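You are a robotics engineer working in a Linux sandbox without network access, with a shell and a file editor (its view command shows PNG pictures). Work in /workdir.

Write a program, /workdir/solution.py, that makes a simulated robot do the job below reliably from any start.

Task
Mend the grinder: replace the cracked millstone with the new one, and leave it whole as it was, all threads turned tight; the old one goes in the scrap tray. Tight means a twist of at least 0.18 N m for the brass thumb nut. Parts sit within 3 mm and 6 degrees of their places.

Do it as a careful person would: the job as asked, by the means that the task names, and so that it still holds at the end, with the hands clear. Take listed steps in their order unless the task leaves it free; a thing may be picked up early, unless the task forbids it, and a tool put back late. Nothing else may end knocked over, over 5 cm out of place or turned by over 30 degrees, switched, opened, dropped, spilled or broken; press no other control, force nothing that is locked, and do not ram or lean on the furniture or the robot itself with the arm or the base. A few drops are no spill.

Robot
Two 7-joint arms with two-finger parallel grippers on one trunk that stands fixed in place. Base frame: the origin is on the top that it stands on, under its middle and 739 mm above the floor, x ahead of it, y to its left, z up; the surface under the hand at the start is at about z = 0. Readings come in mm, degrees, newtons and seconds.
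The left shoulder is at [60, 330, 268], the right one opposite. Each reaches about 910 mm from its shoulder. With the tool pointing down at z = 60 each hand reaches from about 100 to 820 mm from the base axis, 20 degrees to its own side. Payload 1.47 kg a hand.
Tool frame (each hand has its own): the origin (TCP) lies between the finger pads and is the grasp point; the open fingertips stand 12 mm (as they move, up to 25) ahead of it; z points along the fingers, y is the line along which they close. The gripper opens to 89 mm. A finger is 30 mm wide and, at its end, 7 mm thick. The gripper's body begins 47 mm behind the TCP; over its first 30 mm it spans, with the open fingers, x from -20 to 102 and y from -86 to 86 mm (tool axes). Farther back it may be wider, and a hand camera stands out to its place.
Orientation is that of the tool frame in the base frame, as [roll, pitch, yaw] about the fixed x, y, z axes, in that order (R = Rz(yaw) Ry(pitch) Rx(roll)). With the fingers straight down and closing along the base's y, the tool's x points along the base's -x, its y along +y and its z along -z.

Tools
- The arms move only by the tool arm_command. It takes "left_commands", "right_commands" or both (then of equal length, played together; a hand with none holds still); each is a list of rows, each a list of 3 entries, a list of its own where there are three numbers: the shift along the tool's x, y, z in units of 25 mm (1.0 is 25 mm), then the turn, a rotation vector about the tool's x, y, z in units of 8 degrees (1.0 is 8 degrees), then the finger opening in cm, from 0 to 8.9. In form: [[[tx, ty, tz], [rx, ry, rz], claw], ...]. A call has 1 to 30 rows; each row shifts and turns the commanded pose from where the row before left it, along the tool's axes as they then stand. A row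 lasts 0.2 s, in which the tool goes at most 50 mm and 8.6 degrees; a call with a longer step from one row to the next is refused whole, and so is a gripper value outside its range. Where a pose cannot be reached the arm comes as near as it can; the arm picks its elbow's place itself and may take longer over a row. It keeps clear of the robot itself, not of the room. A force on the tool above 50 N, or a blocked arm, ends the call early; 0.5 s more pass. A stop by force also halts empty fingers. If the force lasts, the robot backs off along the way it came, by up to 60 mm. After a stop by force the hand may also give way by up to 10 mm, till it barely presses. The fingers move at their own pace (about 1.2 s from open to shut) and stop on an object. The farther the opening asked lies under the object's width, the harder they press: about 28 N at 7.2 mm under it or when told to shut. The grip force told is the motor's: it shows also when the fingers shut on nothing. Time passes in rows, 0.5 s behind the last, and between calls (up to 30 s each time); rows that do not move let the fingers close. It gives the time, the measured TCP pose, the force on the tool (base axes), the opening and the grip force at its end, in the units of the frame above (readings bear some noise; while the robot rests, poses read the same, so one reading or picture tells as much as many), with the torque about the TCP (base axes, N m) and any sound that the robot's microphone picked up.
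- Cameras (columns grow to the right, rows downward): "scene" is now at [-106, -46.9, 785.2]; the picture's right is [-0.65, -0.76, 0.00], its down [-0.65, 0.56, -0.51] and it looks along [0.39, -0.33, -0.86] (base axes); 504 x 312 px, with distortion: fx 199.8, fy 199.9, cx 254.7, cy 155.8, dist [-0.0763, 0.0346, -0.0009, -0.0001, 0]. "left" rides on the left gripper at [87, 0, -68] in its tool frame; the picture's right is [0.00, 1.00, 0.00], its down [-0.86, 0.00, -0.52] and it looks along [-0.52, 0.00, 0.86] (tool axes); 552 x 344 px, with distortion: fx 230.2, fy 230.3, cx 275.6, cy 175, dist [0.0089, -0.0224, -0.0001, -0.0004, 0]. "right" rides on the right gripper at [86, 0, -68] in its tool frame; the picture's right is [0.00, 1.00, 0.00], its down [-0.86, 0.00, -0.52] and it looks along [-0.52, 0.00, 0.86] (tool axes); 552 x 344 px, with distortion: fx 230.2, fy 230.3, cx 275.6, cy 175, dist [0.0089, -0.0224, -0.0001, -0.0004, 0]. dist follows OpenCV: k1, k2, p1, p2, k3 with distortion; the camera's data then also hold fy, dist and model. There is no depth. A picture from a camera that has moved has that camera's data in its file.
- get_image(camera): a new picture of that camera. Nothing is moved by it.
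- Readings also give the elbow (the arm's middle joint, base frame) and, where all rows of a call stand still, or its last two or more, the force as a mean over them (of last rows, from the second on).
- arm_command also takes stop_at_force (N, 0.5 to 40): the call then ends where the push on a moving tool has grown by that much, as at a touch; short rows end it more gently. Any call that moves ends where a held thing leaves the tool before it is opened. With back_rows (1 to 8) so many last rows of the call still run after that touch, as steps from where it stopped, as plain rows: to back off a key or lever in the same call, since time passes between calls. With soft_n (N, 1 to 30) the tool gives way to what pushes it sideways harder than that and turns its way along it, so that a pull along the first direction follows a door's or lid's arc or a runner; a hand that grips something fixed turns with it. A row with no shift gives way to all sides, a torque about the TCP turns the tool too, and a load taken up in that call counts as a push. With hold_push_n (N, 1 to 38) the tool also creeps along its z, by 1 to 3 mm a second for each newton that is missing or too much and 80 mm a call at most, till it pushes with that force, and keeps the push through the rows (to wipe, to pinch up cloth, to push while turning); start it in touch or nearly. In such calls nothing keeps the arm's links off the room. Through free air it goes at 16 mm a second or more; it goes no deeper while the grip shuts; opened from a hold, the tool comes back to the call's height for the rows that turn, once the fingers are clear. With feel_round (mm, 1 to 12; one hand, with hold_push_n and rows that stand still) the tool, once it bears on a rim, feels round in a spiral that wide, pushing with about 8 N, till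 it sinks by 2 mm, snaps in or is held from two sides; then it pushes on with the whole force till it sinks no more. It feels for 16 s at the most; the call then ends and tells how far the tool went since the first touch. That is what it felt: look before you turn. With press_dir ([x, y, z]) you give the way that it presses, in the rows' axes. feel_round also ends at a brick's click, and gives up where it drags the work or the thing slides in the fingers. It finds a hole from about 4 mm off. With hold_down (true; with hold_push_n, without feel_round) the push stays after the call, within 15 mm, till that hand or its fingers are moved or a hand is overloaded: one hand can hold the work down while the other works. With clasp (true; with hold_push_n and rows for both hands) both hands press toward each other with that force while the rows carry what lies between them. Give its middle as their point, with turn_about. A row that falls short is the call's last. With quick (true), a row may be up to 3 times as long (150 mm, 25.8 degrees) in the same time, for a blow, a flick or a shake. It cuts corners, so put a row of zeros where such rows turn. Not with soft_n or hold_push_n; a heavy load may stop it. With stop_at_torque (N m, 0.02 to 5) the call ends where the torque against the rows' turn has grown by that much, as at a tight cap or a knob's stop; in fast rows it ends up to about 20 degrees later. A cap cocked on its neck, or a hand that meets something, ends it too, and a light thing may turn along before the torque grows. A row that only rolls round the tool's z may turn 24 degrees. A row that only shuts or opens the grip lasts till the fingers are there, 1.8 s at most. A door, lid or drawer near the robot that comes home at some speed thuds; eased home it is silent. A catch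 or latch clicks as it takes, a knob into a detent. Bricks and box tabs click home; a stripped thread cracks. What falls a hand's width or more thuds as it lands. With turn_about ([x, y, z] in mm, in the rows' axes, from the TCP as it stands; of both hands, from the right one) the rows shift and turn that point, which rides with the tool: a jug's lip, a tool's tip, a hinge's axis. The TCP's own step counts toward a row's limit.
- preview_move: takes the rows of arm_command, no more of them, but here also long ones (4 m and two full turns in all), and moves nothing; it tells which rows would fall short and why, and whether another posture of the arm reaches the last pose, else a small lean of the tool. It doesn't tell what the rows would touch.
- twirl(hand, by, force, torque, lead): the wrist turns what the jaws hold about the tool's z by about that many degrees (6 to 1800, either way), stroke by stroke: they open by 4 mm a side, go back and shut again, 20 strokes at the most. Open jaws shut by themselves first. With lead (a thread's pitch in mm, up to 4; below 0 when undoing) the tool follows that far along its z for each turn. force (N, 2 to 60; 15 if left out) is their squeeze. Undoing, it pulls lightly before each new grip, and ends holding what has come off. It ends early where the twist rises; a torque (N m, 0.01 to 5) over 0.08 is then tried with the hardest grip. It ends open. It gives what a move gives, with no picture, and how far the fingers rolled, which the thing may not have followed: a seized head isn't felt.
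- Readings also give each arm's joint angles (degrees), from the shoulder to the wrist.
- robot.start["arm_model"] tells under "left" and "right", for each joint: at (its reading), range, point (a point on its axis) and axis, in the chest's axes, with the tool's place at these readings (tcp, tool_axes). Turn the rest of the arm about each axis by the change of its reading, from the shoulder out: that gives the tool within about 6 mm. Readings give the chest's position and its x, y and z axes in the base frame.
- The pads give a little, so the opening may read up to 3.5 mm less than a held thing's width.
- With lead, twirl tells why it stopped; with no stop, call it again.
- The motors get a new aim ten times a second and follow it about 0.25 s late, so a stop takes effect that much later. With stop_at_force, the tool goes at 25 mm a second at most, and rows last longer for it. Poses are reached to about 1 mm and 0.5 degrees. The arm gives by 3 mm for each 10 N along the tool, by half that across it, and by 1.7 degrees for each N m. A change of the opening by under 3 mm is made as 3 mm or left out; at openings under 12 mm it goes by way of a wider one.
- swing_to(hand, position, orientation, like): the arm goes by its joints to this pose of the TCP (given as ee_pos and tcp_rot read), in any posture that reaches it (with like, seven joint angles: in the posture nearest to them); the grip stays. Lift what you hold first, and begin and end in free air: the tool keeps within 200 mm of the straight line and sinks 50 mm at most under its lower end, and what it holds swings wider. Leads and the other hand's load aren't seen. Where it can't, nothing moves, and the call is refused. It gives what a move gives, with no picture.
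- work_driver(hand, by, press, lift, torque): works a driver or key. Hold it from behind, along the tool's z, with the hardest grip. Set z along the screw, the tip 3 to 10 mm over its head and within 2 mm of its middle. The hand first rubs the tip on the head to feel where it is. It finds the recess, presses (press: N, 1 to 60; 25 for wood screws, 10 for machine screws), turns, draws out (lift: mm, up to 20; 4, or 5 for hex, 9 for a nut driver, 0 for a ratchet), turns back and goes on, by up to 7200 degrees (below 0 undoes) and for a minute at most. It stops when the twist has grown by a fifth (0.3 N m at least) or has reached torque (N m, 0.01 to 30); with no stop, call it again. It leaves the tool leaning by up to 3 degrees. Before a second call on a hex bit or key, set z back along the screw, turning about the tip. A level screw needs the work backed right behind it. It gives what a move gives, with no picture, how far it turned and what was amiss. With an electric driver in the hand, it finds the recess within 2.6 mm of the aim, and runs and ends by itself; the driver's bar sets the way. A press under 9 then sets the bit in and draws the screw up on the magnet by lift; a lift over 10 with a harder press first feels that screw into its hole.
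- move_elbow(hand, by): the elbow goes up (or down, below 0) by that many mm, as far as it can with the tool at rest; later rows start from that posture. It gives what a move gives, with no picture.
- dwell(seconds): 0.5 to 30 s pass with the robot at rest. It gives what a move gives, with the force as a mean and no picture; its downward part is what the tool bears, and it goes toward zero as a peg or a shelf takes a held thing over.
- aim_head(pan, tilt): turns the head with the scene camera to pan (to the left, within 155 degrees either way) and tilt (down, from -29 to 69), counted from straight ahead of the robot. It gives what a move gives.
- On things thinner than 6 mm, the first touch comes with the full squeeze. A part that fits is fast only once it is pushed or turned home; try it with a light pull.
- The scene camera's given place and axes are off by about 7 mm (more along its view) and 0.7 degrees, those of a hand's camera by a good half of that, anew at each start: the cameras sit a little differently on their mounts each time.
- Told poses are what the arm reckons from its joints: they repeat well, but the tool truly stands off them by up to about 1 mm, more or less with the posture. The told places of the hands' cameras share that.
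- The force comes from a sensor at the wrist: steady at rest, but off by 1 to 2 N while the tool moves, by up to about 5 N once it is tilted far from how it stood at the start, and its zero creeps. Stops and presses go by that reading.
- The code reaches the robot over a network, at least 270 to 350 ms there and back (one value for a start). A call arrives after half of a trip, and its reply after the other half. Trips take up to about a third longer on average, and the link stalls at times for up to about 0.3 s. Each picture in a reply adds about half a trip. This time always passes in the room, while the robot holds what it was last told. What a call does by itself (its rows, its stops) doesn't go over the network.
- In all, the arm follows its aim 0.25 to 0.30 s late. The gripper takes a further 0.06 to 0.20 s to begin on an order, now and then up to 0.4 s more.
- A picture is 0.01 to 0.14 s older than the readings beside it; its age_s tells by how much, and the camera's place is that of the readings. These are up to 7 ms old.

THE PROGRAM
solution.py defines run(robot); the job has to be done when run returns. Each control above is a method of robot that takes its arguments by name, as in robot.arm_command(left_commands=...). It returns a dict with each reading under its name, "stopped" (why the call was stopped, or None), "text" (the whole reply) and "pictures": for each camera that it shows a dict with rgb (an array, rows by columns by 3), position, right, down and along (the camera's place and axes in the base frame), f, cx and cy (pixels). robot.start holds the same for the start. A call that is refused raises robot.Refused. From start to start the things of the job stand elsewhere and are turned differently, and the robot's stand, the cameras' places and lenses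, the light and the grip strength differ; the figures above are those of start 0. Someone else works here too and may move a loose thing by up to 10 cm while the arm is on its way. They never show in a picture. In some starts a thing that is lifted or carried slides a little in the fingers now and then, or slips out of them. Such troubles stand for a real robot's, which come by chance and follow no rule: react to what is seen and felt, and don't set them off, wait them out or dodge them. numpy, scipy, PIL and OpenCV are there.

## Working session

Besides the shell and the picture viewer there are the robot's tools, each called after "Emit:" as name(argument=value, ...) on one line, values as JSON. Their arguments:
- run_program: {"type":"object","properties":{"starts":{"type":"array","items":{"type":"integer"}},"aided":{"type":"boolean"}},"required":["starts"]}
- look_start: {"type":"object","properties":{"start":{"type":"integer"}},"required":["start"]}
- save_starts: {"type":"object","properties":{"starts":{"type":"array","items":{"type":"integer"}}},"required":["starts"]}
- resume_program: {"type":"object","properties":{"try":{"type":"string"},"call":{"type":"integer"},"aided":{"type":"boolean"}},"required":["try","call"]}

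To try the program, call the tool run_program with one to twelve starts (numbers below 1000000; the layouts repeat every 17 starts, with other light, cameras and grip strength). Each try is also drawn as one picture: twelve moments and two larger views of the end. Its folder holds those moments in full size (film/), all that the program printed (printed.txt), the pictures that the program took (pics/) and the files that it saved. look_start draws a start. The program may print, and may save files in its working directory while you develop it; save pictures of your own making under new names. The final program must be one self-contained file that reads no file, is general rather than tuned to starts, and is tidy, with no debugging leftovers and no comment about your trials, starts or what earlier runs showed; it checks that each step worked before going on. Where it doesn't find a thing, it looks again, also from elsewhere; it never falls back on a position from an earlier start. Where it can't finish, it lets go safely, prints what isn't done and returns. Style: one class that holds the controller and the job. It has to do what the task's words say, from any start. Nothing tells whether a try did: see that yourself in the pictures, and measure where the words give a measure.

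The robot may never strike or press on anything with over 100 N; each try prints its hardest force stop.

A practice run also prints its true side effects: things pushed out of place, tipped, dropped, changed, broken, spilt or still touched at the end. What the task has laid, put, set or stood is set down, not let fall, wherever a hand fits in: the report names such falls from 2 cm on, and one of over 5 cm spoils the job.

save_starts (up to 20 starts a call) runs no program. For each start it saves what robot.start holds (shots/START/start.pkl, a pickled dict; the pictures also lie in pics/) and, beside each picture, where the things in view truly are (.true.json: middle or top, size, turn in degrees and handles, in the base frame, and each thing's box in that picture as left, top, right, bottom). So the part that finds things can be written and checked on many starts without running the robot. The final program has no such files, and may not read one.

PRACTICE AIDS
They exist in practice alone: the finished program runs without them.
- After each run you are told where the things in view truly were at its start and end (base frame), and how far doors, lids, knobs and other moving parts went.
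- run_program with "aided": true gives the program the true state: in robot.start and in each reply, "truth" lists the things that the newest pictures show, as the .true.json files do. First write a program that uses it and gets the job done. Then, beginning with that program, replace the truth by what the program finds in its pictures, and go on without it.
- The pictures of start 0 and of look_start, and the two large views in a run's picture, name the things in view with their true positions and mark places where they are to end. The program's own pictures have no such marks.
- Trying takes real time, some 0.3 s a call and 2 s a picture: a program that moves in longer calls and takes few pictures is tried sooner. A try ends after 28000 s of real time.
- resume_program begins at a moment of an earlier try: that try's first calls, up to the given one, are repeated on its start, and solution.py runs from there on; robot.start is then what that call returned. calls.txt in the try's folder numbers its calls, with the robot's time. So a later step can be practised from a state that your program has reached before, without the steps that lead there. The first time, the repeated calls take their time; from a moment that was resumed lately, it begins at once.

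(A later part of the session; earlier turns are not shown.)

```bash
cd /workdir && cat src/a_head.py
```

```text
"""Mend the grinder: strip it, swap the cracked millstone for the new one, and build it up again.

Lengths are in mm and angles in degrees. A pose is (origin, axes) in the base frame. A stance is a pose of the tool
as (x, y, z, yaw of the camera's side, lean toward that side). A step is a shift and a rotation vector in one row.
"""
from collections import Counter
from contextlib import suppress
from itertools import product
from types import SimpleNamespace

import cv2
import numpy as np
from scipy import ndimage
from scipy.spatial.distance import cdist
from scipy.spatial.transform import Rotation

# ---------------------------------------------------------------------- the job's things

OLD, NEW, RUNNER = "cracked millstone", "new millstone", "runner stone"
STRIPPING = ("nut", "crank", "hopper", "cover", RUNNER, OLD)
BUILDING = (NEW, RUNNER, "cover", "hopper", "crank", "nut")

# Shapes stand on their origin. A turned piece is (x of its axis, rows of (z, inner radius, outer radius)), rounded
# between its first and last row; a block is (x from, x to, half its width, z from, z to). A filler is a turned piece
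# and a packing is a block that only hides things.
STONE = dict(turned=[(0, [(0.5, 6.5, 28.7), (18, 6.5, 28.7)])])
SHAPES = {
    "base": dict(turned=[(0, [(73, 36.3, 42.3), (91, 36.3, 42.3)]), (0, [(85, 0, 5.5), (199, 0, 5.5)]),
                         (0, [(209.5, 0, 2.7), (218, 0, 2.7)])],
                 blocks=[(-70, 70, 70, 0, 16), (-4, 4, 4, 199, 209.5)],
                 filler=[(0, [(16, 0, 50), (24, 0, 50), (50, 0, 24), (73, 0, 24), (73.1, 0, 37), (85, 0, 37)])]),
    OLD: STONE, NEW: STONE, RUNNER: STONE,
    "cover": dict(turned=[(0, [(0, 32, 35.3), (39, 32, 35.3), (43.5, 30, 33.5), (46, 0, 19.6)]),
                          (0, [(46, 16, 19.6), (62, 16.5, 19.6)])]),
    "hopper": dict(turned=[(0, [(0, 13, 15.1), (7.5, 13, 15.1), (12, 14, 19.4), (28.4, 26, 29), (56, 26.6, 29)])]),
    "crank": dict(turned=[(0, [(0, 0, 11.3), (11.7, 0, 11.3)]),
                          (74, [(4, 0, 10.4), (32, 0, 11.3), (38, 0, 10.2), (41, 0, 3)])],
                  blocks=[(9, 80, 6.1, 0, 4), (-4.3, 4.3, 4.3, 11.6, 11.7)]),
    "nut": dict(turned=[(0, [(0, 0, 9.5), (5, 0, 9.5)]), (0, [(5, 3.1, 13.6), (16, 3.1, 13.6)])]),
    "tray": dict(blocks=[(-65, 65, 55, 0, 22)]),
}
GRINDER_BULK = dict(turned=[(0, [(0, 0, 52), (28, 0, 52)]), (0, [(0, 0, 43), (91, 0, 43)]),
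                            (0, [(91, 0, 14), (218, 0, 14)])])
# The spout stands a quarter turn clockwise of the crank.
SPOUT = dict(blocks=[(36, 66, 10, 49, 63), (36, 54, 10, 56, 75)])
SEATS = {"base": 0, OLD: 85, NEW: 85, RUNNER: 103, "cover": 85, "hopper": 135, "crank": 199, "nut": 211}
# Heights of a part's foot at which it can catch on its way down the spindle.
LEDGES = {OLD: (209.5, 199), NEW: (209.5, 199), RUNNER: (209.5, 199), "cover": (91,), "hopper": (147,),
          "crank": (209.5,), "nut": ()}
SPINDLE_TOP = 218
PITCH, THREAD = 1.0, 6.5
CRANK_SAG = 6
TRAY_FLOOR, PLINTH = 4, 16
# The turn after which a thing that isn't round looks the same again.
PERIODS = {"base": 90, "crank": 360, "tray": 180}
# The tilts at which a part can come to rest after a fall; at PROPPED it leans on the plinth or the tray.
PROPPED = 18
TILTS = {OLD: (0, PROPPED, 90), NEW: (0, PROPPED, 90), RUNNER: (0, PROPPED, 90), "cover": (0, PROPPED, 90, 180),
         "hopper": (0, 64, 90, 180), "crank": (0, 90, -90), "nut": (0, 90, 180)}

# ---------------------------------------------------------------------- how they are handled

LEAN = 38
LEANS = (0, 19, -19, 28, LEAN, -LEAN, LEAN - 90)
# On the grinder: width between the pads, height of the fingers' lowest corner over the part's foot, and lean.
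GRIPS = {OLD: (58, 9.5, LEAN), NEW: (58, 9.5, LEAN), RUNNER: (58, 4, LEAN), "cover": (71, 26, LEAN),
         "hopper": (58, 33, LEAN), "crank": (21, 2, 0), "nut": (27, 2, 0)}
# Elsewhere: the middle of a round piece that can be gripped from any side.
HANDLES = {OLD: (0, 0, 9), NEW: (0, 0, 9), RUNNER: (0, 0, 9), "cover": (0, 0, 24), "hopper": (0, 0, 43),
           "crank": (74, 0, 26), "nut": (0, 0, 10.5)}
OVER_SPINDLE = 233
HOVER = 70
SNUG_TORQUE, TIGHT_TORQUE = 0.08, 0.26

# ---------------------------------------------------------------------- the robot

HANDS = ("left", "right")
# An arm's foot, with the distance that the robot keeps from it.
ARM_FOOT = dict(turned=[(0, [(0, 0, 78), (70, 0, 78)]), (0, [(70, 0, 68), (270, 0, 68)])])
HAND_CAMERA = (np.array([86.5, 0, -68]), Rotation.from_euler("zy", [90, -31], degrees=True).as_matrix())
GRID_ORIGIN, GRID_SIZE, GRID_STEP = np.array([-500.0, -1100.0, 5.0]), (160, 220, 29), 10.0
UP, LEVEL = np.array([0.0, 0.0, 1.0]), np.eye(3)


# ---------------------------------------------------------------------- geometry

def turn(rotvec):
    return Rotation.from_rotvec(rotvec, degrees=True).as_matrix()


def wrap(angle):
    return (angle + 180) % 360 - 180


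def heading(vector):
    return np.degrees(np.arctan2(vector[1], vector[0]))


def bearing(angle):
    return np.stack([np.cos(np.radians(angle)), np.sin(np.radians(angle)), 0.0 * angle], -1)


def apart(a, b):
    """The distance between points as seen from above."""
    return np.linalg.norm(a[..., :2] - b[..., :2], axis=-1)


def lifted(height):
    return np.multiply.outer(height, np.eye(5)[2])


def upright(position, yaw=0.0):
    """The pose of a thing that stands level."""
    return np.array(position, float), turn(yaw * UP)


def tilt_of(pose):
    return np.degrees(np.arccos(np.clip(pose[1][2, 2], -1, 1)))


def compose(pose, inner):
    return pose[0] + pose[1] @ inner[0], pose[1] @ inner[1]


def invert(pose):
    return -pose[0] @ pose[1], pose[1].T


def placed(pose, points):
    return points @ pose[1].T + pose[0]


def shifted(pose, frame, step):
    """The pose after a step along and about the frame's axes."""
    return pose[0] + frame @ step[:3], turn(frame @ step[3:]) @ pose[1]


def step_between(before, after):
    """The step from one pose to another, in the axes of the first."""
    shift, axes = compose(invert(before), after)
    return np.r_[shift, Rotation.from_matrix(axes).as_rotvec(degrees=True)]


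def lattice(*ranges):
    """All steps on a grid; each range is (reach to either side, spacing), or None where the step stays zero."""
    ticks = [np.zeros(1) if r is None else r[1] * np.arange(-int(r[0] / r[1]), int(r[0] / r[1]) + 1) for r in ranges]
    ticks += [np.zeros(1)] * (6 - len(ticks))
    return np.stack(np.meshgrid(*ticks, indexing="ij"), -1).reshape(-1, 6)


def ring(radius, z, count=8):
    return radius * bearing(np.arange(count) * 360 / count) + z * UP


def border(half_x, half_y, z):
    ticks = (-1, -0.5, 0, 0.5, 1)
    return np.array([(x * half_x, y * half_y, z) for x in ticks for y in ticks if 1 in (abs(x), abs(y))])


def stacked(names, drawn=None, lift=0):
    """The shape of the named parts, each in its seat. Those that aren't drawn only hide what lies behind them."""
    shape = dict(turned=[], blocks=[], filler=[], packing=[])
    for name in names:
        rise, hidden = SEATS[name] + lift, drawn is not None and name not in drawn
        for kind in ("turned", "filler"):
            shape["filler" if hidden else kind] += [(x, [(z + rise, inner, outer) for z, inner, outer in rows])
                                                    for x, rows in SHAPES[name].get(kind, [])]
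        shape["packing" if hidden else "blocks"] += [(x0, x1, half, z0 + rise, z1 + rise)
                                                     for x0, x1, half, z0, z1 in SHAPES[name].get("blocks", [])]
    return shape


def hull(shape):
    """Points all round the shape."""
    return np.vstack([ring(outer, z, 12) + [x, 0, 0] for x, rows in shape.get("turned", []) for z, _, outer in rows]
                     + [border((x1 - x0) / 2, half, z1) + [(x0 + x1) / 2, 0, 0]
                        for x0, x1, half, _, z1 in shape.get("blocks", [])])


def middle_of(name):
    """The middle of a part's body, in its own axes; for the crank that of its hub."""
    return UP * (6 if name == "crank" else hull(SHAPES[name])[:, 2].max() / 2)


def resting(name, ground, yaw, tilt):
    """The pose of a part that rests at this tilt with its middle over the ground. The crank tilts about its bar."""
    axes = turn(yaw * UP) @ turn(tilt * LEVEL[int(name != "crank")])
    return ground - axes @ middle_of(name) * [1, 1, 0] - min((hull(SHAPES[name]) @ axes[2]).min(), 0) * UP, axes


def within(shape, points, skin=0.25):
    """Which points lie in the shape's material, by more than skin."""
    x, y, z = np.moveaxis(points, -1, 0)
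    inside = np.zeros(x.shape, bool)
    for axis, rows in shape.get("turned", []) + shape.get("filler", []):
        zs, inner, outer = np.transpose(rows)
        radius = np.hypot(x - axis, y)
        inside |= ((z > zs[0] + skin) & (z < zs[-1] - skin)
                   & (radius < np.interp(z, zs, outer) - skin) & (radius > np.interp(z, zs, inner) - 1e-6))
    for x0, x1, half, z0, z1 in shape.get("blocks", []) + shape.get("packing", []):
        inside |= (x > x0 + skin) & (x < x1 - skin) & (np.abs(y) < half - skin) & (z > z0 + skin) & (z < z1 - skin)
    return inside


def gap_to(shape, pose, points):
    """The distance of the points from the posed shape, taken as solid."""
    x, y, z = np.moveaxis((points - pose[0]) @ pose[1], -1, 0)
    gaps = []
    for axis, rows in shape.get("turned", []):
        radius = np.hypot(x - axis, y)
        for (z0, _, r0), (z1, _, r1) in zip(rows, rows[1:]):
            gaps.append(np.hypot(np.maximum(radius - max(r0, r1), 0), z - np.clip(z, z0, z1)))
    for x0, x1, half, z0, z1 in shape.get("blocks", []):
        gaps.append(np.hypot(np.hypot(x - np.clip(x, x0, x1), y - np.clip(y, -half, half)), z - np.clip(z, z0, z1)))
    return np.min(gaps, 0)


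# ---------------------------------------------------------------------- hand and arm

def fingertip(opening):
    """How far the fingertips stand ahead of the TCP."""
    return np.interp(opening, [0, 28, 58, 71, 89], [25, 24.8, 21.2, 18.2, 12])


def finger_depth(opening, lean):
    """How far the fingers' lowest corner lies under the TCP."""
    return fingertip(opening) * np.cos(np.radians(lean)) + 15 * np.abs(np.sin(np.radians(lean)))


def finger_shape(opening):
    """The fingers' edges as the hand's camera sees them, in the tool's axes."""
    pad, tip = opening / 2 + 0.3, fingertip(opening) - 0.7
    lines = np.array([[(-15, pad, tip - 33), (-15, pad, tip - 2)], [(-13, pad, tip), (11, pad, tip)],
                      [(15, pad + 1.7, tip - 0.6), (15, pad + 5.8, tip - 0.6)],
                      [(15, pad + 7.3, tip - 2), (15, pad + 7.3, tip - 12)]])
    return dict(lines=[*lines, *(lines * [1, -1, 1])])


def hand_balls(opening):
    """Balls (x, y, z, radius) in the tool's axes that cover the hand and its camera."""
    pad, tip = opening / 2, fingertip(opening)
    side = [(x, pad + 4, tip - depth, 6) for x in (-10, 0, 10) for depth in (5, 17, 29)]
    side += [(0, pad + 8, tip - 45, 16), (0, pad + 20, -48, 20), (0, 45, -72, 26), (0, 25, -105, 38),
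             (84, 26, -74, 20), (55, 15, -100, 25)]
    middle = [(84, 0, -74, 20), (-10, 0, -135, 48), (0, 0, -190, 46)]
    return np.array(side + [(x, -y, z, radius) for x, y, z, radius in side] + middle, float)


def wide(name):
    """The opening with which the fingers go round a part."""
    return min(GRIPS[name][0] + 20, 89)


def attitudes(stances):
    """The tool's axes at each stance."""
    out, lean = bearing(stances[..., 3]), np.radians(stances[..., 4:])
    return np.stack([np.cos(lean) * out - np.sin(lean) * UP, np.cross(out, UP),
                     -np.sin(lean) * out - np.cos(lean) * UP], -1)


def stances_at(points, yaws, leans):
    return np.stack(np.broadcast_arrays(*np.moveaxis(points, -1, 0), yaws, leans), -1).astype(float)


def resting_lean(axis):
    """The lean at which a part with this axis in the tool's frame stands level, or else lies a quarter turn over."""
    lean = np.degrees(np.arctan2(-axis[0], -axis[2]))
    while not min(LEANS) - 14 < lean < max(LEANS) + 16:
        lean -= 90 * np.sign(lean)
    return np.clip(lean, min(LEANS) - 4, max(LEANS) + 6)


def mounting_stances(name, origin, yaws):
    """The stances that grip a part standing level at the origin as it is gripped on the grinder."""
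    width, corner, lean = GRIPS[name]
    return stances_at(origin + (corner + finger_depth(width, lean)) * UP, yaws, lean)


def handle_stances(name, pose):
    """The stances that grip a part by its round piece, however it lies; also with the pads' very ends."""
    yaws = heading(pose[1][:, 2]) + np.array([0, 180]) if 8 < tilt_of(pose) < 172 else np.arange(0, 360, 6)
    yaws, leans, short = np.transpose(list(product(yaws, LEANS, (0, 11))))
    width, middle = GRIPS[name][0], placed(pose, np.array(HANDLES[name]))
    floor = placed(pose, hull(SHAPES[name]))[:, 2].min()
    sin, cos = np.sin(np.radians(leans)), np.cos(np.radians(leans))
    back = np.copysign(short + np.maximum(fingertip(width) * np.abs(sin) - 15 * cos, 0), leans)
    height = np.maximum(middle[2] + (fingertip(width) - 14) * cos, floor + 2.5 + finger_depth(width, leans))
    return np.c_[(middle + back[:, None] * bearing(yaws))[:, :2], height, yaws, leans]


def rights(stance, pose):
    """Whether a part gripped in this stance can be set down more upright than it lies."""
    axis = pose[1][:, 2] @ attitudes(stance)
    return attitudes(np.r_[stance[:4], resting_lean(axis)])[2] @ axis > pose[1][2, 2] + 0.02


def carried(stance, before, after):
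    """The stance that goes with a thing after it has shifted on the table and turned about the vertical."""
    origin, axes = compose(after, invert(before))
    return np.r_[(origin + axes @ stance[:3])[:2], stance[2], stance[3] + heading(axes[:, 0]), stance[4]]


def read_arm(readings, hand):
    """The arm's model in the base frame."""
    model = readings["arm_model"][hand]
    chest, axes = np.array(readings["chest position"]), np.array(readings["chest axes"])
    points, directions = np.array(model["point"]) @ axes + chest, np.array(model["axis"]) @ axes
    return SimpleNamespace(
        at=np.array(model["at"]), limits=np.transpose(model["range"]) + [[4], [-4]], points=points,
        foot=points[0] * [1, 1, 0], tcp=np.array(model["tcp"]) @ axes + chest,
        axes=directions / np.linalg.norm(directions, axis=1, keepdims=True),
        tool=Rotation.from_matrix((np.array(model["tool_axes"]) @ axes).T).as_matrix())


def to_polar(arm, stances):
    """Stances as (distance, azimuth, z, yaw from the azimuth, lean) about the arm's foot."""
    x, y, z, yaw, lean = np.moveaxis(stances - np.r_[arm.foot, 0, 0], -1, 0)
    return np.stack([np.hypot(x, y), heading((x, y)), z, wrap(yaw - heading((x, y))), lean], -1)


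def from_polar(arm, polar):
    distance, azimuth, z, yaw, lean = np.moveaxis(polar, -1, 0)
    x, y, _ = np.moveaxis(arm.foot + distance[..., None] * bearing(azimuth), -1, 0)
< truncated lines 325-372 >
...   """How far the postures keep from the joints' ends and from being stretched or twisted, on the scale of a gap."""
    travel = np.minimum(joints - arm.limits[0], arm.limits[1] - joints).min(-1)
    strain = np.maximum([np.abs(joints[..., 2]) - 55, 60 - joints[..., 3], 25 - np.abs(joints[..., 5])], 0).sum(0)
    return np.minimum(4 * travel + 5, 40 - 1.5 * strain)


def arm_balls(arm, joints):
    """Balls (centres, radii) that cover the arm from its shoulder to its wrist."""
    _, _, points, directions = arm_frames(arm, joints.reshape(-1, 7))
    shoulder, elbow, wrist, last = points[:, 1], points[:, 3], points[:, 5], points[:, 6]
    bend = wrist + directions[:, 4] * ((elbow - wrist) * directions[:, 4]).sum(-1, keepdims=True)
    balls = [(shoulder + side * directions[:, 1], 68) for side in (-40, 40)]
    balls += [(shoulder + (elbow - shoulder) * t, 68) for t in (0.25, 0.5, 0.75, 1)]
    balls += [(bend + (wrist - bend) * t, 55) for t in (0, 0.25, 0.5, 0.75, 1)] + [(last, 50)]
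    centres = np.stack([centre for centre, _ in balls], 1)
    return centres.reshape(joints.shape[:-1] + centres.shape[1:]), np.array([radius for _, radius in balls])


def routes(start, end):
    """Ways between two polar stances, each as five corners: up, on to a turning point, on again, and down."""
    low, found = min(start[2], end[2]), []
    floors = [start[2], end[2], (start[2] + end[2]) / 2, *(z for z in range(150, 480, 45) if z > low)]
    for floor, bulge, timing, early, late in product(floors, (0, -90, 90, -180, 180), (0.5, 0, 1), (0, 1), (0, 1)):
        middle = start + (end - start) * [0.5, 0.5, 0, timing, timing] + [bulge, 0, floor - start[2], 0, 0]
        found.append([start, start + lifted(early * max(floor - start[2], 0)), middle,
                      end + lifted(late * max(floor - end[2], 0)), end])
    return np.unique(found, axis=0)


def legs(ways, step, angle):
    """How many rows each leg of each way takes, if a row may go so far and turn so much."""
    distance, azimuth, z, yaw, lean = np.moveaxis(np.diff(ways, axis=-2), -1, 0)
    sweep = np.radians(azimuth) * np.maximum(ways[..., 1:, 0], ways[..., :-1, 0])
    length, swivel = np.linalg.norm([distance, sweep, z], axis=0), np.hypot(azimuth + yaw, lean)
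    return np.maximum(length / step, swivel / angle) + 0.1 * length / step


def along(ways, counts):
    """The stances along each way, so many on each leg."""
    return np.concatenate([ways[..., :1, :]] + [
        np.linspace(ways[..., k, :], ways[..., k + 1, :], int(np.ceil(count)) + 1, axis=-2)[..., 1:, :]
        for k, count in enumerate(counts)], -2)


# ---------------------------------------------------------------------- pictures: outlines and edges

def outline(shape, eye, spacing):
    """Points and tangents along the shape's rims and limbs, as far as the shape leaves them in sight of the eye."""
    points, tangents, lines = [], [], list(shape.get("lines", []))
    for axis, rows in shape.get("turned", []):
        centre = np.array([axis, 0.0, 0.0])
        off = eye - centre
        faces = [(z1 - z0, r0 - r1) for (z0, _, r0), (z1, _, r1) in zip(rows, rows[1:])]
        mouth = rows[0] if eye[2] < rows[0][0] else rows[-1]
        for k, (z, radius) in enumerate([(z, outer) for z, _, outer in rows] + [mouth[:2]] * (mouth[1] > 0)):
            spokes = ring(1, 0, max(12, int(2 * np.pi * radius / spacing)))
            if 0 < k < len(faces):
                below, above = ((spokes @ off - radius) * out + (eye[2] - z) * up > 0 for out, up in faces[k - 1:k + 1])
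                spokes = spokes[below != above]
            points.append(centre + radius * spokes + z * UP)
            tangents.append(np.cross(UP, spokes))
        for (z0, _, r0), (z1, _, r1) in zip(rows, rows[1:]):
            cosine = (r0 + (r1 - r0) * (eye[2] - z0) / (z1 - z0)) / max(np.hypot(*off[:2]), 1e-6)
            for side in (-1, 1) if abs(cosine) < 1 else ():
                spoke = bearing(heading(off) + side * np.degrees(np.arccos(cosine)))
                lines.append((centre + r0 * spoke + z0 * UP, centre + r1 * spoke + z1 * UP))
    for x0, x1, half, z0, z1 in shape.get("blocks", []):
        corners = [(x0, -half), (x1, -half), (x1, half), (x0, half)]
        lines += [((*a, z), (*b, z)) for a, b in zip(corners, corners[1:] + corners[:1]) for z in (z0, z1)]
    for a, b in np.array(lines, float).reshape(-1, 2, 3):
        count = max(1, int(np.linalg.norm(b - a) / spacing))
        points.append(a + (b - a) * (np.arange(count)[:, None] + 0.5) / count)
        tangents.append(np.tile((b - a) / np.linalg.norm(b - a), (count, 1)))
    points, tangents = np.vstack(points), np.vstack(tangents)
    rays = (eye - points) / np.linalg.norm(eye - points, axis=1, keepdims=True)
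    reach = np.r_[np.arange(1.5, 60, 1.5), np.arange(60, 240, 3.0)]
    clear = ~within(shape, points[:, None] + reach[:, None] * rays[:, None]).any(1)
    return points[clear], tangents[clear]


def camera_pose(picture):
    return np.array(picture["position"], float), np.transpose([picture["right"], picture["down"], picture["along"]])


def project(view, points):
    """The pixels of points in the base frame."""
    local = (points - view.eye[0]) @ view.eye[1]
    depth = np.maximum(local[..., 2], 1e-3)
    x, y = np.clip(local[..., 0] / depth, -2, 2), np.clip(local[..., 1] / depth, -2, 2)
    k1, k2, p1, p2, k3 = view.dist
    r2 = np.minimum(x * x + y * y, 3)
    radial = 1 + r2 * (k1 + r2 * (k2 + r2 * k3))
    return np.stack([view.f * (x * radial + 2 * p1 * x * y + p2 * (r2 + 2 * x * x)) + view.cx,
                     view.fy * (y * radial + p1 * (r2 + 2 * y * y) + 2 * p2 * x * y) + view.cy], -1)


def sample(image, pixels, outside=0.0):
    """The image's values at the pixels, between its grid points too."""
    flat = pixels.reshape(-1, 2).astype(np.float32)
    grid = np.resize(flat, (len(flat) // 1024 + 1, 1024, 2))
    values = cv2.remap(image, grid, None, cv2.INTER_LINEAR, borderValue=(outside,) * 4)
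    return values.reshape(-1, *image.shape[2:])[:len(flat)].reshape(pixels.shape[:-1] + image.shape[2:])


def visible(view, points):
    """Which points lie in the picture, and not behind the fingers or what they hold."""
    pixels, rays = project(view, points), points - view.eye[0]
    keep = (pixels > 5).all(1) & (pixels < np.array(view.rgb.shape[1::-1]) - 6).all(1)
    length = np.linalg.norm(rays, axis=1, keepdims=True)
    along = view.eye[0] + np.minimum(np.linspace(50, 170, 41), length)[..., None] * (rays / length)[:, None]
    if view.load:
        keep &= gap_to(*view.load, along).min(1) > 2
    if view.opening:
        x, y, z = np.moveaxis(placed(invert(view.tool), along), -1, 0)
        depth, side = fingertip(view.opening) - z, np.abs(y) - view.opening / 2
        keep &= ~((np.abs(x) < 17) & (depth > -2) & (side > -0.5) & (side < 10 + 0.25 * depth)).any(1)
    return keep


def without(view, *screens):
    """The view with its load or its fingers' opening struck out, so that they hide nothing."""
    return SimpleNamespace(**{**vars(view), **dict.fromkeys(screens)})


def in_sight(view, shape, pose, spacing):
    """The outline of the posed shape, in its own axes, as far as the view shows it."""
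    points, tangents = outline(shape, (view.eye[0] - pose[0]) @ pose[1], spacing)
    keep = visible(view, placed(pose, points))
    return points[keep], tangents[keep]


def across(view, points, tangents):
    """The pixels of edge points, the directions across the edge there, and the edge's length in the picture."""
    pixels = project(view, points)
    along = project(view, points + 0.5 * tangents) - pixels
    length = np.linalg.norm(along, axis=-1, keepdims=True) + 1e-9
    return pixels, along[..., ::-1] * [-1, 1] / length, length[..., 0]


def edge_field(rgb):
    """The structure tensor of the picture's colours, relative to the local brightness."""
    image = cv2.GaussianBlur(rgb, (0, 0), 0.9)
    scale = 1 / (cv2.GaussianBlur(image.mean(-1), (0, 0), 3) + 25)[..., None]
    gx, gy = (cv2.Sobel(image, cv2.CV_32F, dx, 1 - dx) * scale / 8 for dx in (1, 0))
    return np.stack([(gx * gx).sum(-1), (gx * gy).sum(-1), (gy * gy).sum(-1)], -1)


def search(view, shape, pose, frame, steps, costs=(0,) * 6):
    """The step from the pose that lays most of the shape's outline on the picture's edges, and that share."""
    points, tangents = in_sight(view, shape, pose, 5.0)
    if len(points) < 6:
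        return np.zeros(6), 0.0
    scores = []
    for part in np.array_split(steps, len(steps) // 1500 + 1):
        turns = np.swapaxes(turn(part[:, 3:] @ frame.T) @ pose[1], 1, 2)
        pixels, normals, _ = across(view, points @ turns + (pose[0] + part[:, :3] @ frame.T)[:, None], tangents @ turns)
        xx, xy, yy = np.moveaxis(sample(view.edges, pixels), -1, 0)
        square = xx * normals[..., 0] ** 2 + 2 * xy * normals[..., 0] * normals[..., 1] + yy * normals[..., 1] ** 2
        strength = np.sqrt(np.abs(square)) - np.sqrt(np.abs(xx + yy - square))
        scores.append(np.tanh(np.maximum(strength, 0) / 0.06).mean(1))
    scores = np.concatenate(scores) - np.abs(steps) @ costs
    return steps[scores.argmax()], scores.max()


def match(view, shape, pose, reach, twist=0):
    """The pose within reach and twist of the given one at which the shape's outline suits best, and its score."""
    spacing = 1.0 if reach < 12 else 2.0
    steps = lattice((reach, spacing), (reach, spacing), None, None, None, (twist, 3))
    step, score = search(view, shape, pose, LEVEL, steps)
    return shifted(pose, LEVEL, step), score


def nearest_edges(view, pixels, normals, width):
    """For each edge point, the distance in pixels to the picture's nearest clear edge, and how clear that is."""
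    offsets = np.arange(-4.5, 4.6, 0.5)
    strip = (pixels[:, None, None] + offsets[:, None, None] * normals[:, None, None]
             + np.arange(-2, 3)[:, None] * (normals[:, ::-1] * [1, -1])[:, None, None])
    profile = ndimage.gaussian_filter1d(sample(view.rgb, strip).mean(2), 1.0, axis=1)
    slope = np.linalg.norm(np.gradient(profile, 0.5, axis=1), axis=-1) / (profile.mean((1, 2))[:, None] + 25)
    before, here, after = slope[:, :-2], slope[:, 1:-1], slope[:, 2:]
    peaks = (here >= before) & (here > after)
    merit = peaks * np.sqrt(here) * np.exp(-0.5 * (offsets[1:-1] / width) ** 2)
    index = np.arange(len(pixels)), merit.argmax(1)
    a, b, c = before[index], here[index], after[index]
    distance = offsets[1:-1][index[1]] + 0.25 * (a - c) / np.minimum(a - 2 * b + c, -1e-9)
    return np.where(peaks[index], distance, 0), peaks[index] * b * b / (b * b + 0.06 ** 2)


def fit(view, shape, pose, frame, slack, start=(0,) * 6):
    """Lay the shape's outline on the picture's edges; gives the pose and the share of the outline that lies on them.

    slack tells how far the pose may give along and about the frame's axes, and start is a first step from it.
    """
    free, state, support = np.flatnonzero(slack), np.array(start, float), 0.0
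    stiffness = np.array(slack, float)[free] ** -2
    for width in (2.5, 2.0, 1.5, 1.2, 1.0, 1.0):
        guess = shifted(pose, frame, state)
        points, tangents = in_sight(view, shape, guess, 2.0)
        if len(points) < 6:
            return guess, 0.0
        pixels, normals, length = across(view, placed(guess, points), tangents @ guess[1].T)
        gaps, clarity = nearest_edges(view, pixels, normals, width)
        clarity *= np.minimum(length, 1)
        nudged = [project(view, placed(shifted(pose, frame, state + 0.01 * np.eye(6)[k]), points)) for k in free]
        slopes = ((nudged - pixels) * normals).sum(-1).T / 0.01
        step = np.zeros(len(free))
        for _ in range(8):
            weights = clarity / (1 + ((gaps - slopes @ step) / (0.45 * width)) ** 2) ** 2
            step = np.linalg.solve(slopes.T * weights @ slopes + np.diag(stiffness),
                                   slopes.T @ (weights * gaps) - state[free] * stiffness)
        state[free] += step
        support = np.mean((np.abs(gaps - slopes @ step) < 0.8) * (clarity > 0.12))
    return shifted(pose, frame, state), support


# ---------------------------------------------------------------------- pictures: tints

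# Windows of redness, yellowness and brightness, on a log scale and relative to the table.
ANY = (-9, 9)
TINTS = {"table": ((-0.18, 9), (-9, 0.3), ANY), "green": ((-9, -0.47), ANY, ANY), "brass": ((-0.3, 9), (0.35, 9), ANY),
         "pale": ((-0.5, -0.18), (-9, 0.35), (-0.7, 9)), "tan": ((-0.2, 0.05), (-0.12, 0.28), (0.15, 9)),
         "sand": ((-0.47, -0.18), (-0.15, 0.3), (0, 9)), "slate": ((-0.5, -0.22), (-0.45, -0.12), (-0.7, 0.7))}
# What a thing looks like from afar: the tint at points around it, then the tints at points on it, in its own axes.
LOOKS = {
    "base": [("table", border(95, 95, 0)), ("green", np.vstack([ring(30, 70), ring(40, 25)])),
             ("other", border(60, 60, 16))],
    OLD: [("plain", ring(41, 9, 12)), ("tan", ring(17, 18))],
    NEW: [("table", ring(41, 9, 12)), ("sand", ring(17, 18))],
    RUNNER: [("table", ring(41, 9, 12)), ("slate", ring(17, 18))],
    "cover": [("table", ring(56, 25, 12)), ("green", ring(26, 44))],
    "hopper": [("table", ring(48, 30, 12)), ("brass", ring(20, 50))],
    "crank": [("table", np.array([(x, y, 2) for x in (0, 20, 40) for y in (-20, 20)] + [(-22, 0, 6)])),
              ("pale", np.array([(-6, 0, 12), (7, 0, 12), (22, 0, 4), (34, 0, 4), (46, 0, 4)])),
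              ("tan", ring(4, 30) + [74, 0, 0])],
    "nut": [("table", ring(27, 8, 12)), ("brass", ring(8, 16))],
    "tray": [("table", border(80, 70, 10)), ("pale", np.vstack([border(50, 40, 8), ring(18, 4)]))],
}


def colour(rgb):
    """Redness, yellowness and brightness of each pixel, on a log scale."""
    logs = np.log(cv2.GaussianBlur(rgb, (0, 0), 0.8) + 6)
    return np.stack([logs[..., 0] - logs[..., 1], logs[..., 1] - logs[..., 2], logs.mean(-1)], -1)


def tint_maps(rgb, table):
    """For each tint, how much each pixel has it. table is the table's colour as this camera sees it."""
    colours = colour(rgb) - table

    def share(tint):
        low, high = np.transpose(TINTS[tint])
        return np.clip(0.5 + np.minimum(colours - low, high - colours) / 0.08, 0, 1).prod(-1).astype(np.float32)

    bright, is_table = colours[..., 2].copy(), share("table")
    lit, weight = (cv2.GaussianBlur(image, (0, 0), 40) for image in (is_table * bright, is_table))
    colours[..., 2] -= lit / (weight + 0.01)
    tints = {tint: share(tint) for tint in TINTS}
    return dict(tints, bright=bright, other=(1 - is_table) * (1 - tints["green"]), plain=1 - tints["tan"])


def likeness(view, name, origins, axes):
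    """For each of the named thing's tints, how much of it shows with the thing at each origin, from 0 to 1."""
    return [sample(view.tints[tint], project(view, origins[..., None, :] + points @ axes.T)).mean(-1)
            for tint, points in LOOKS[name]]
```

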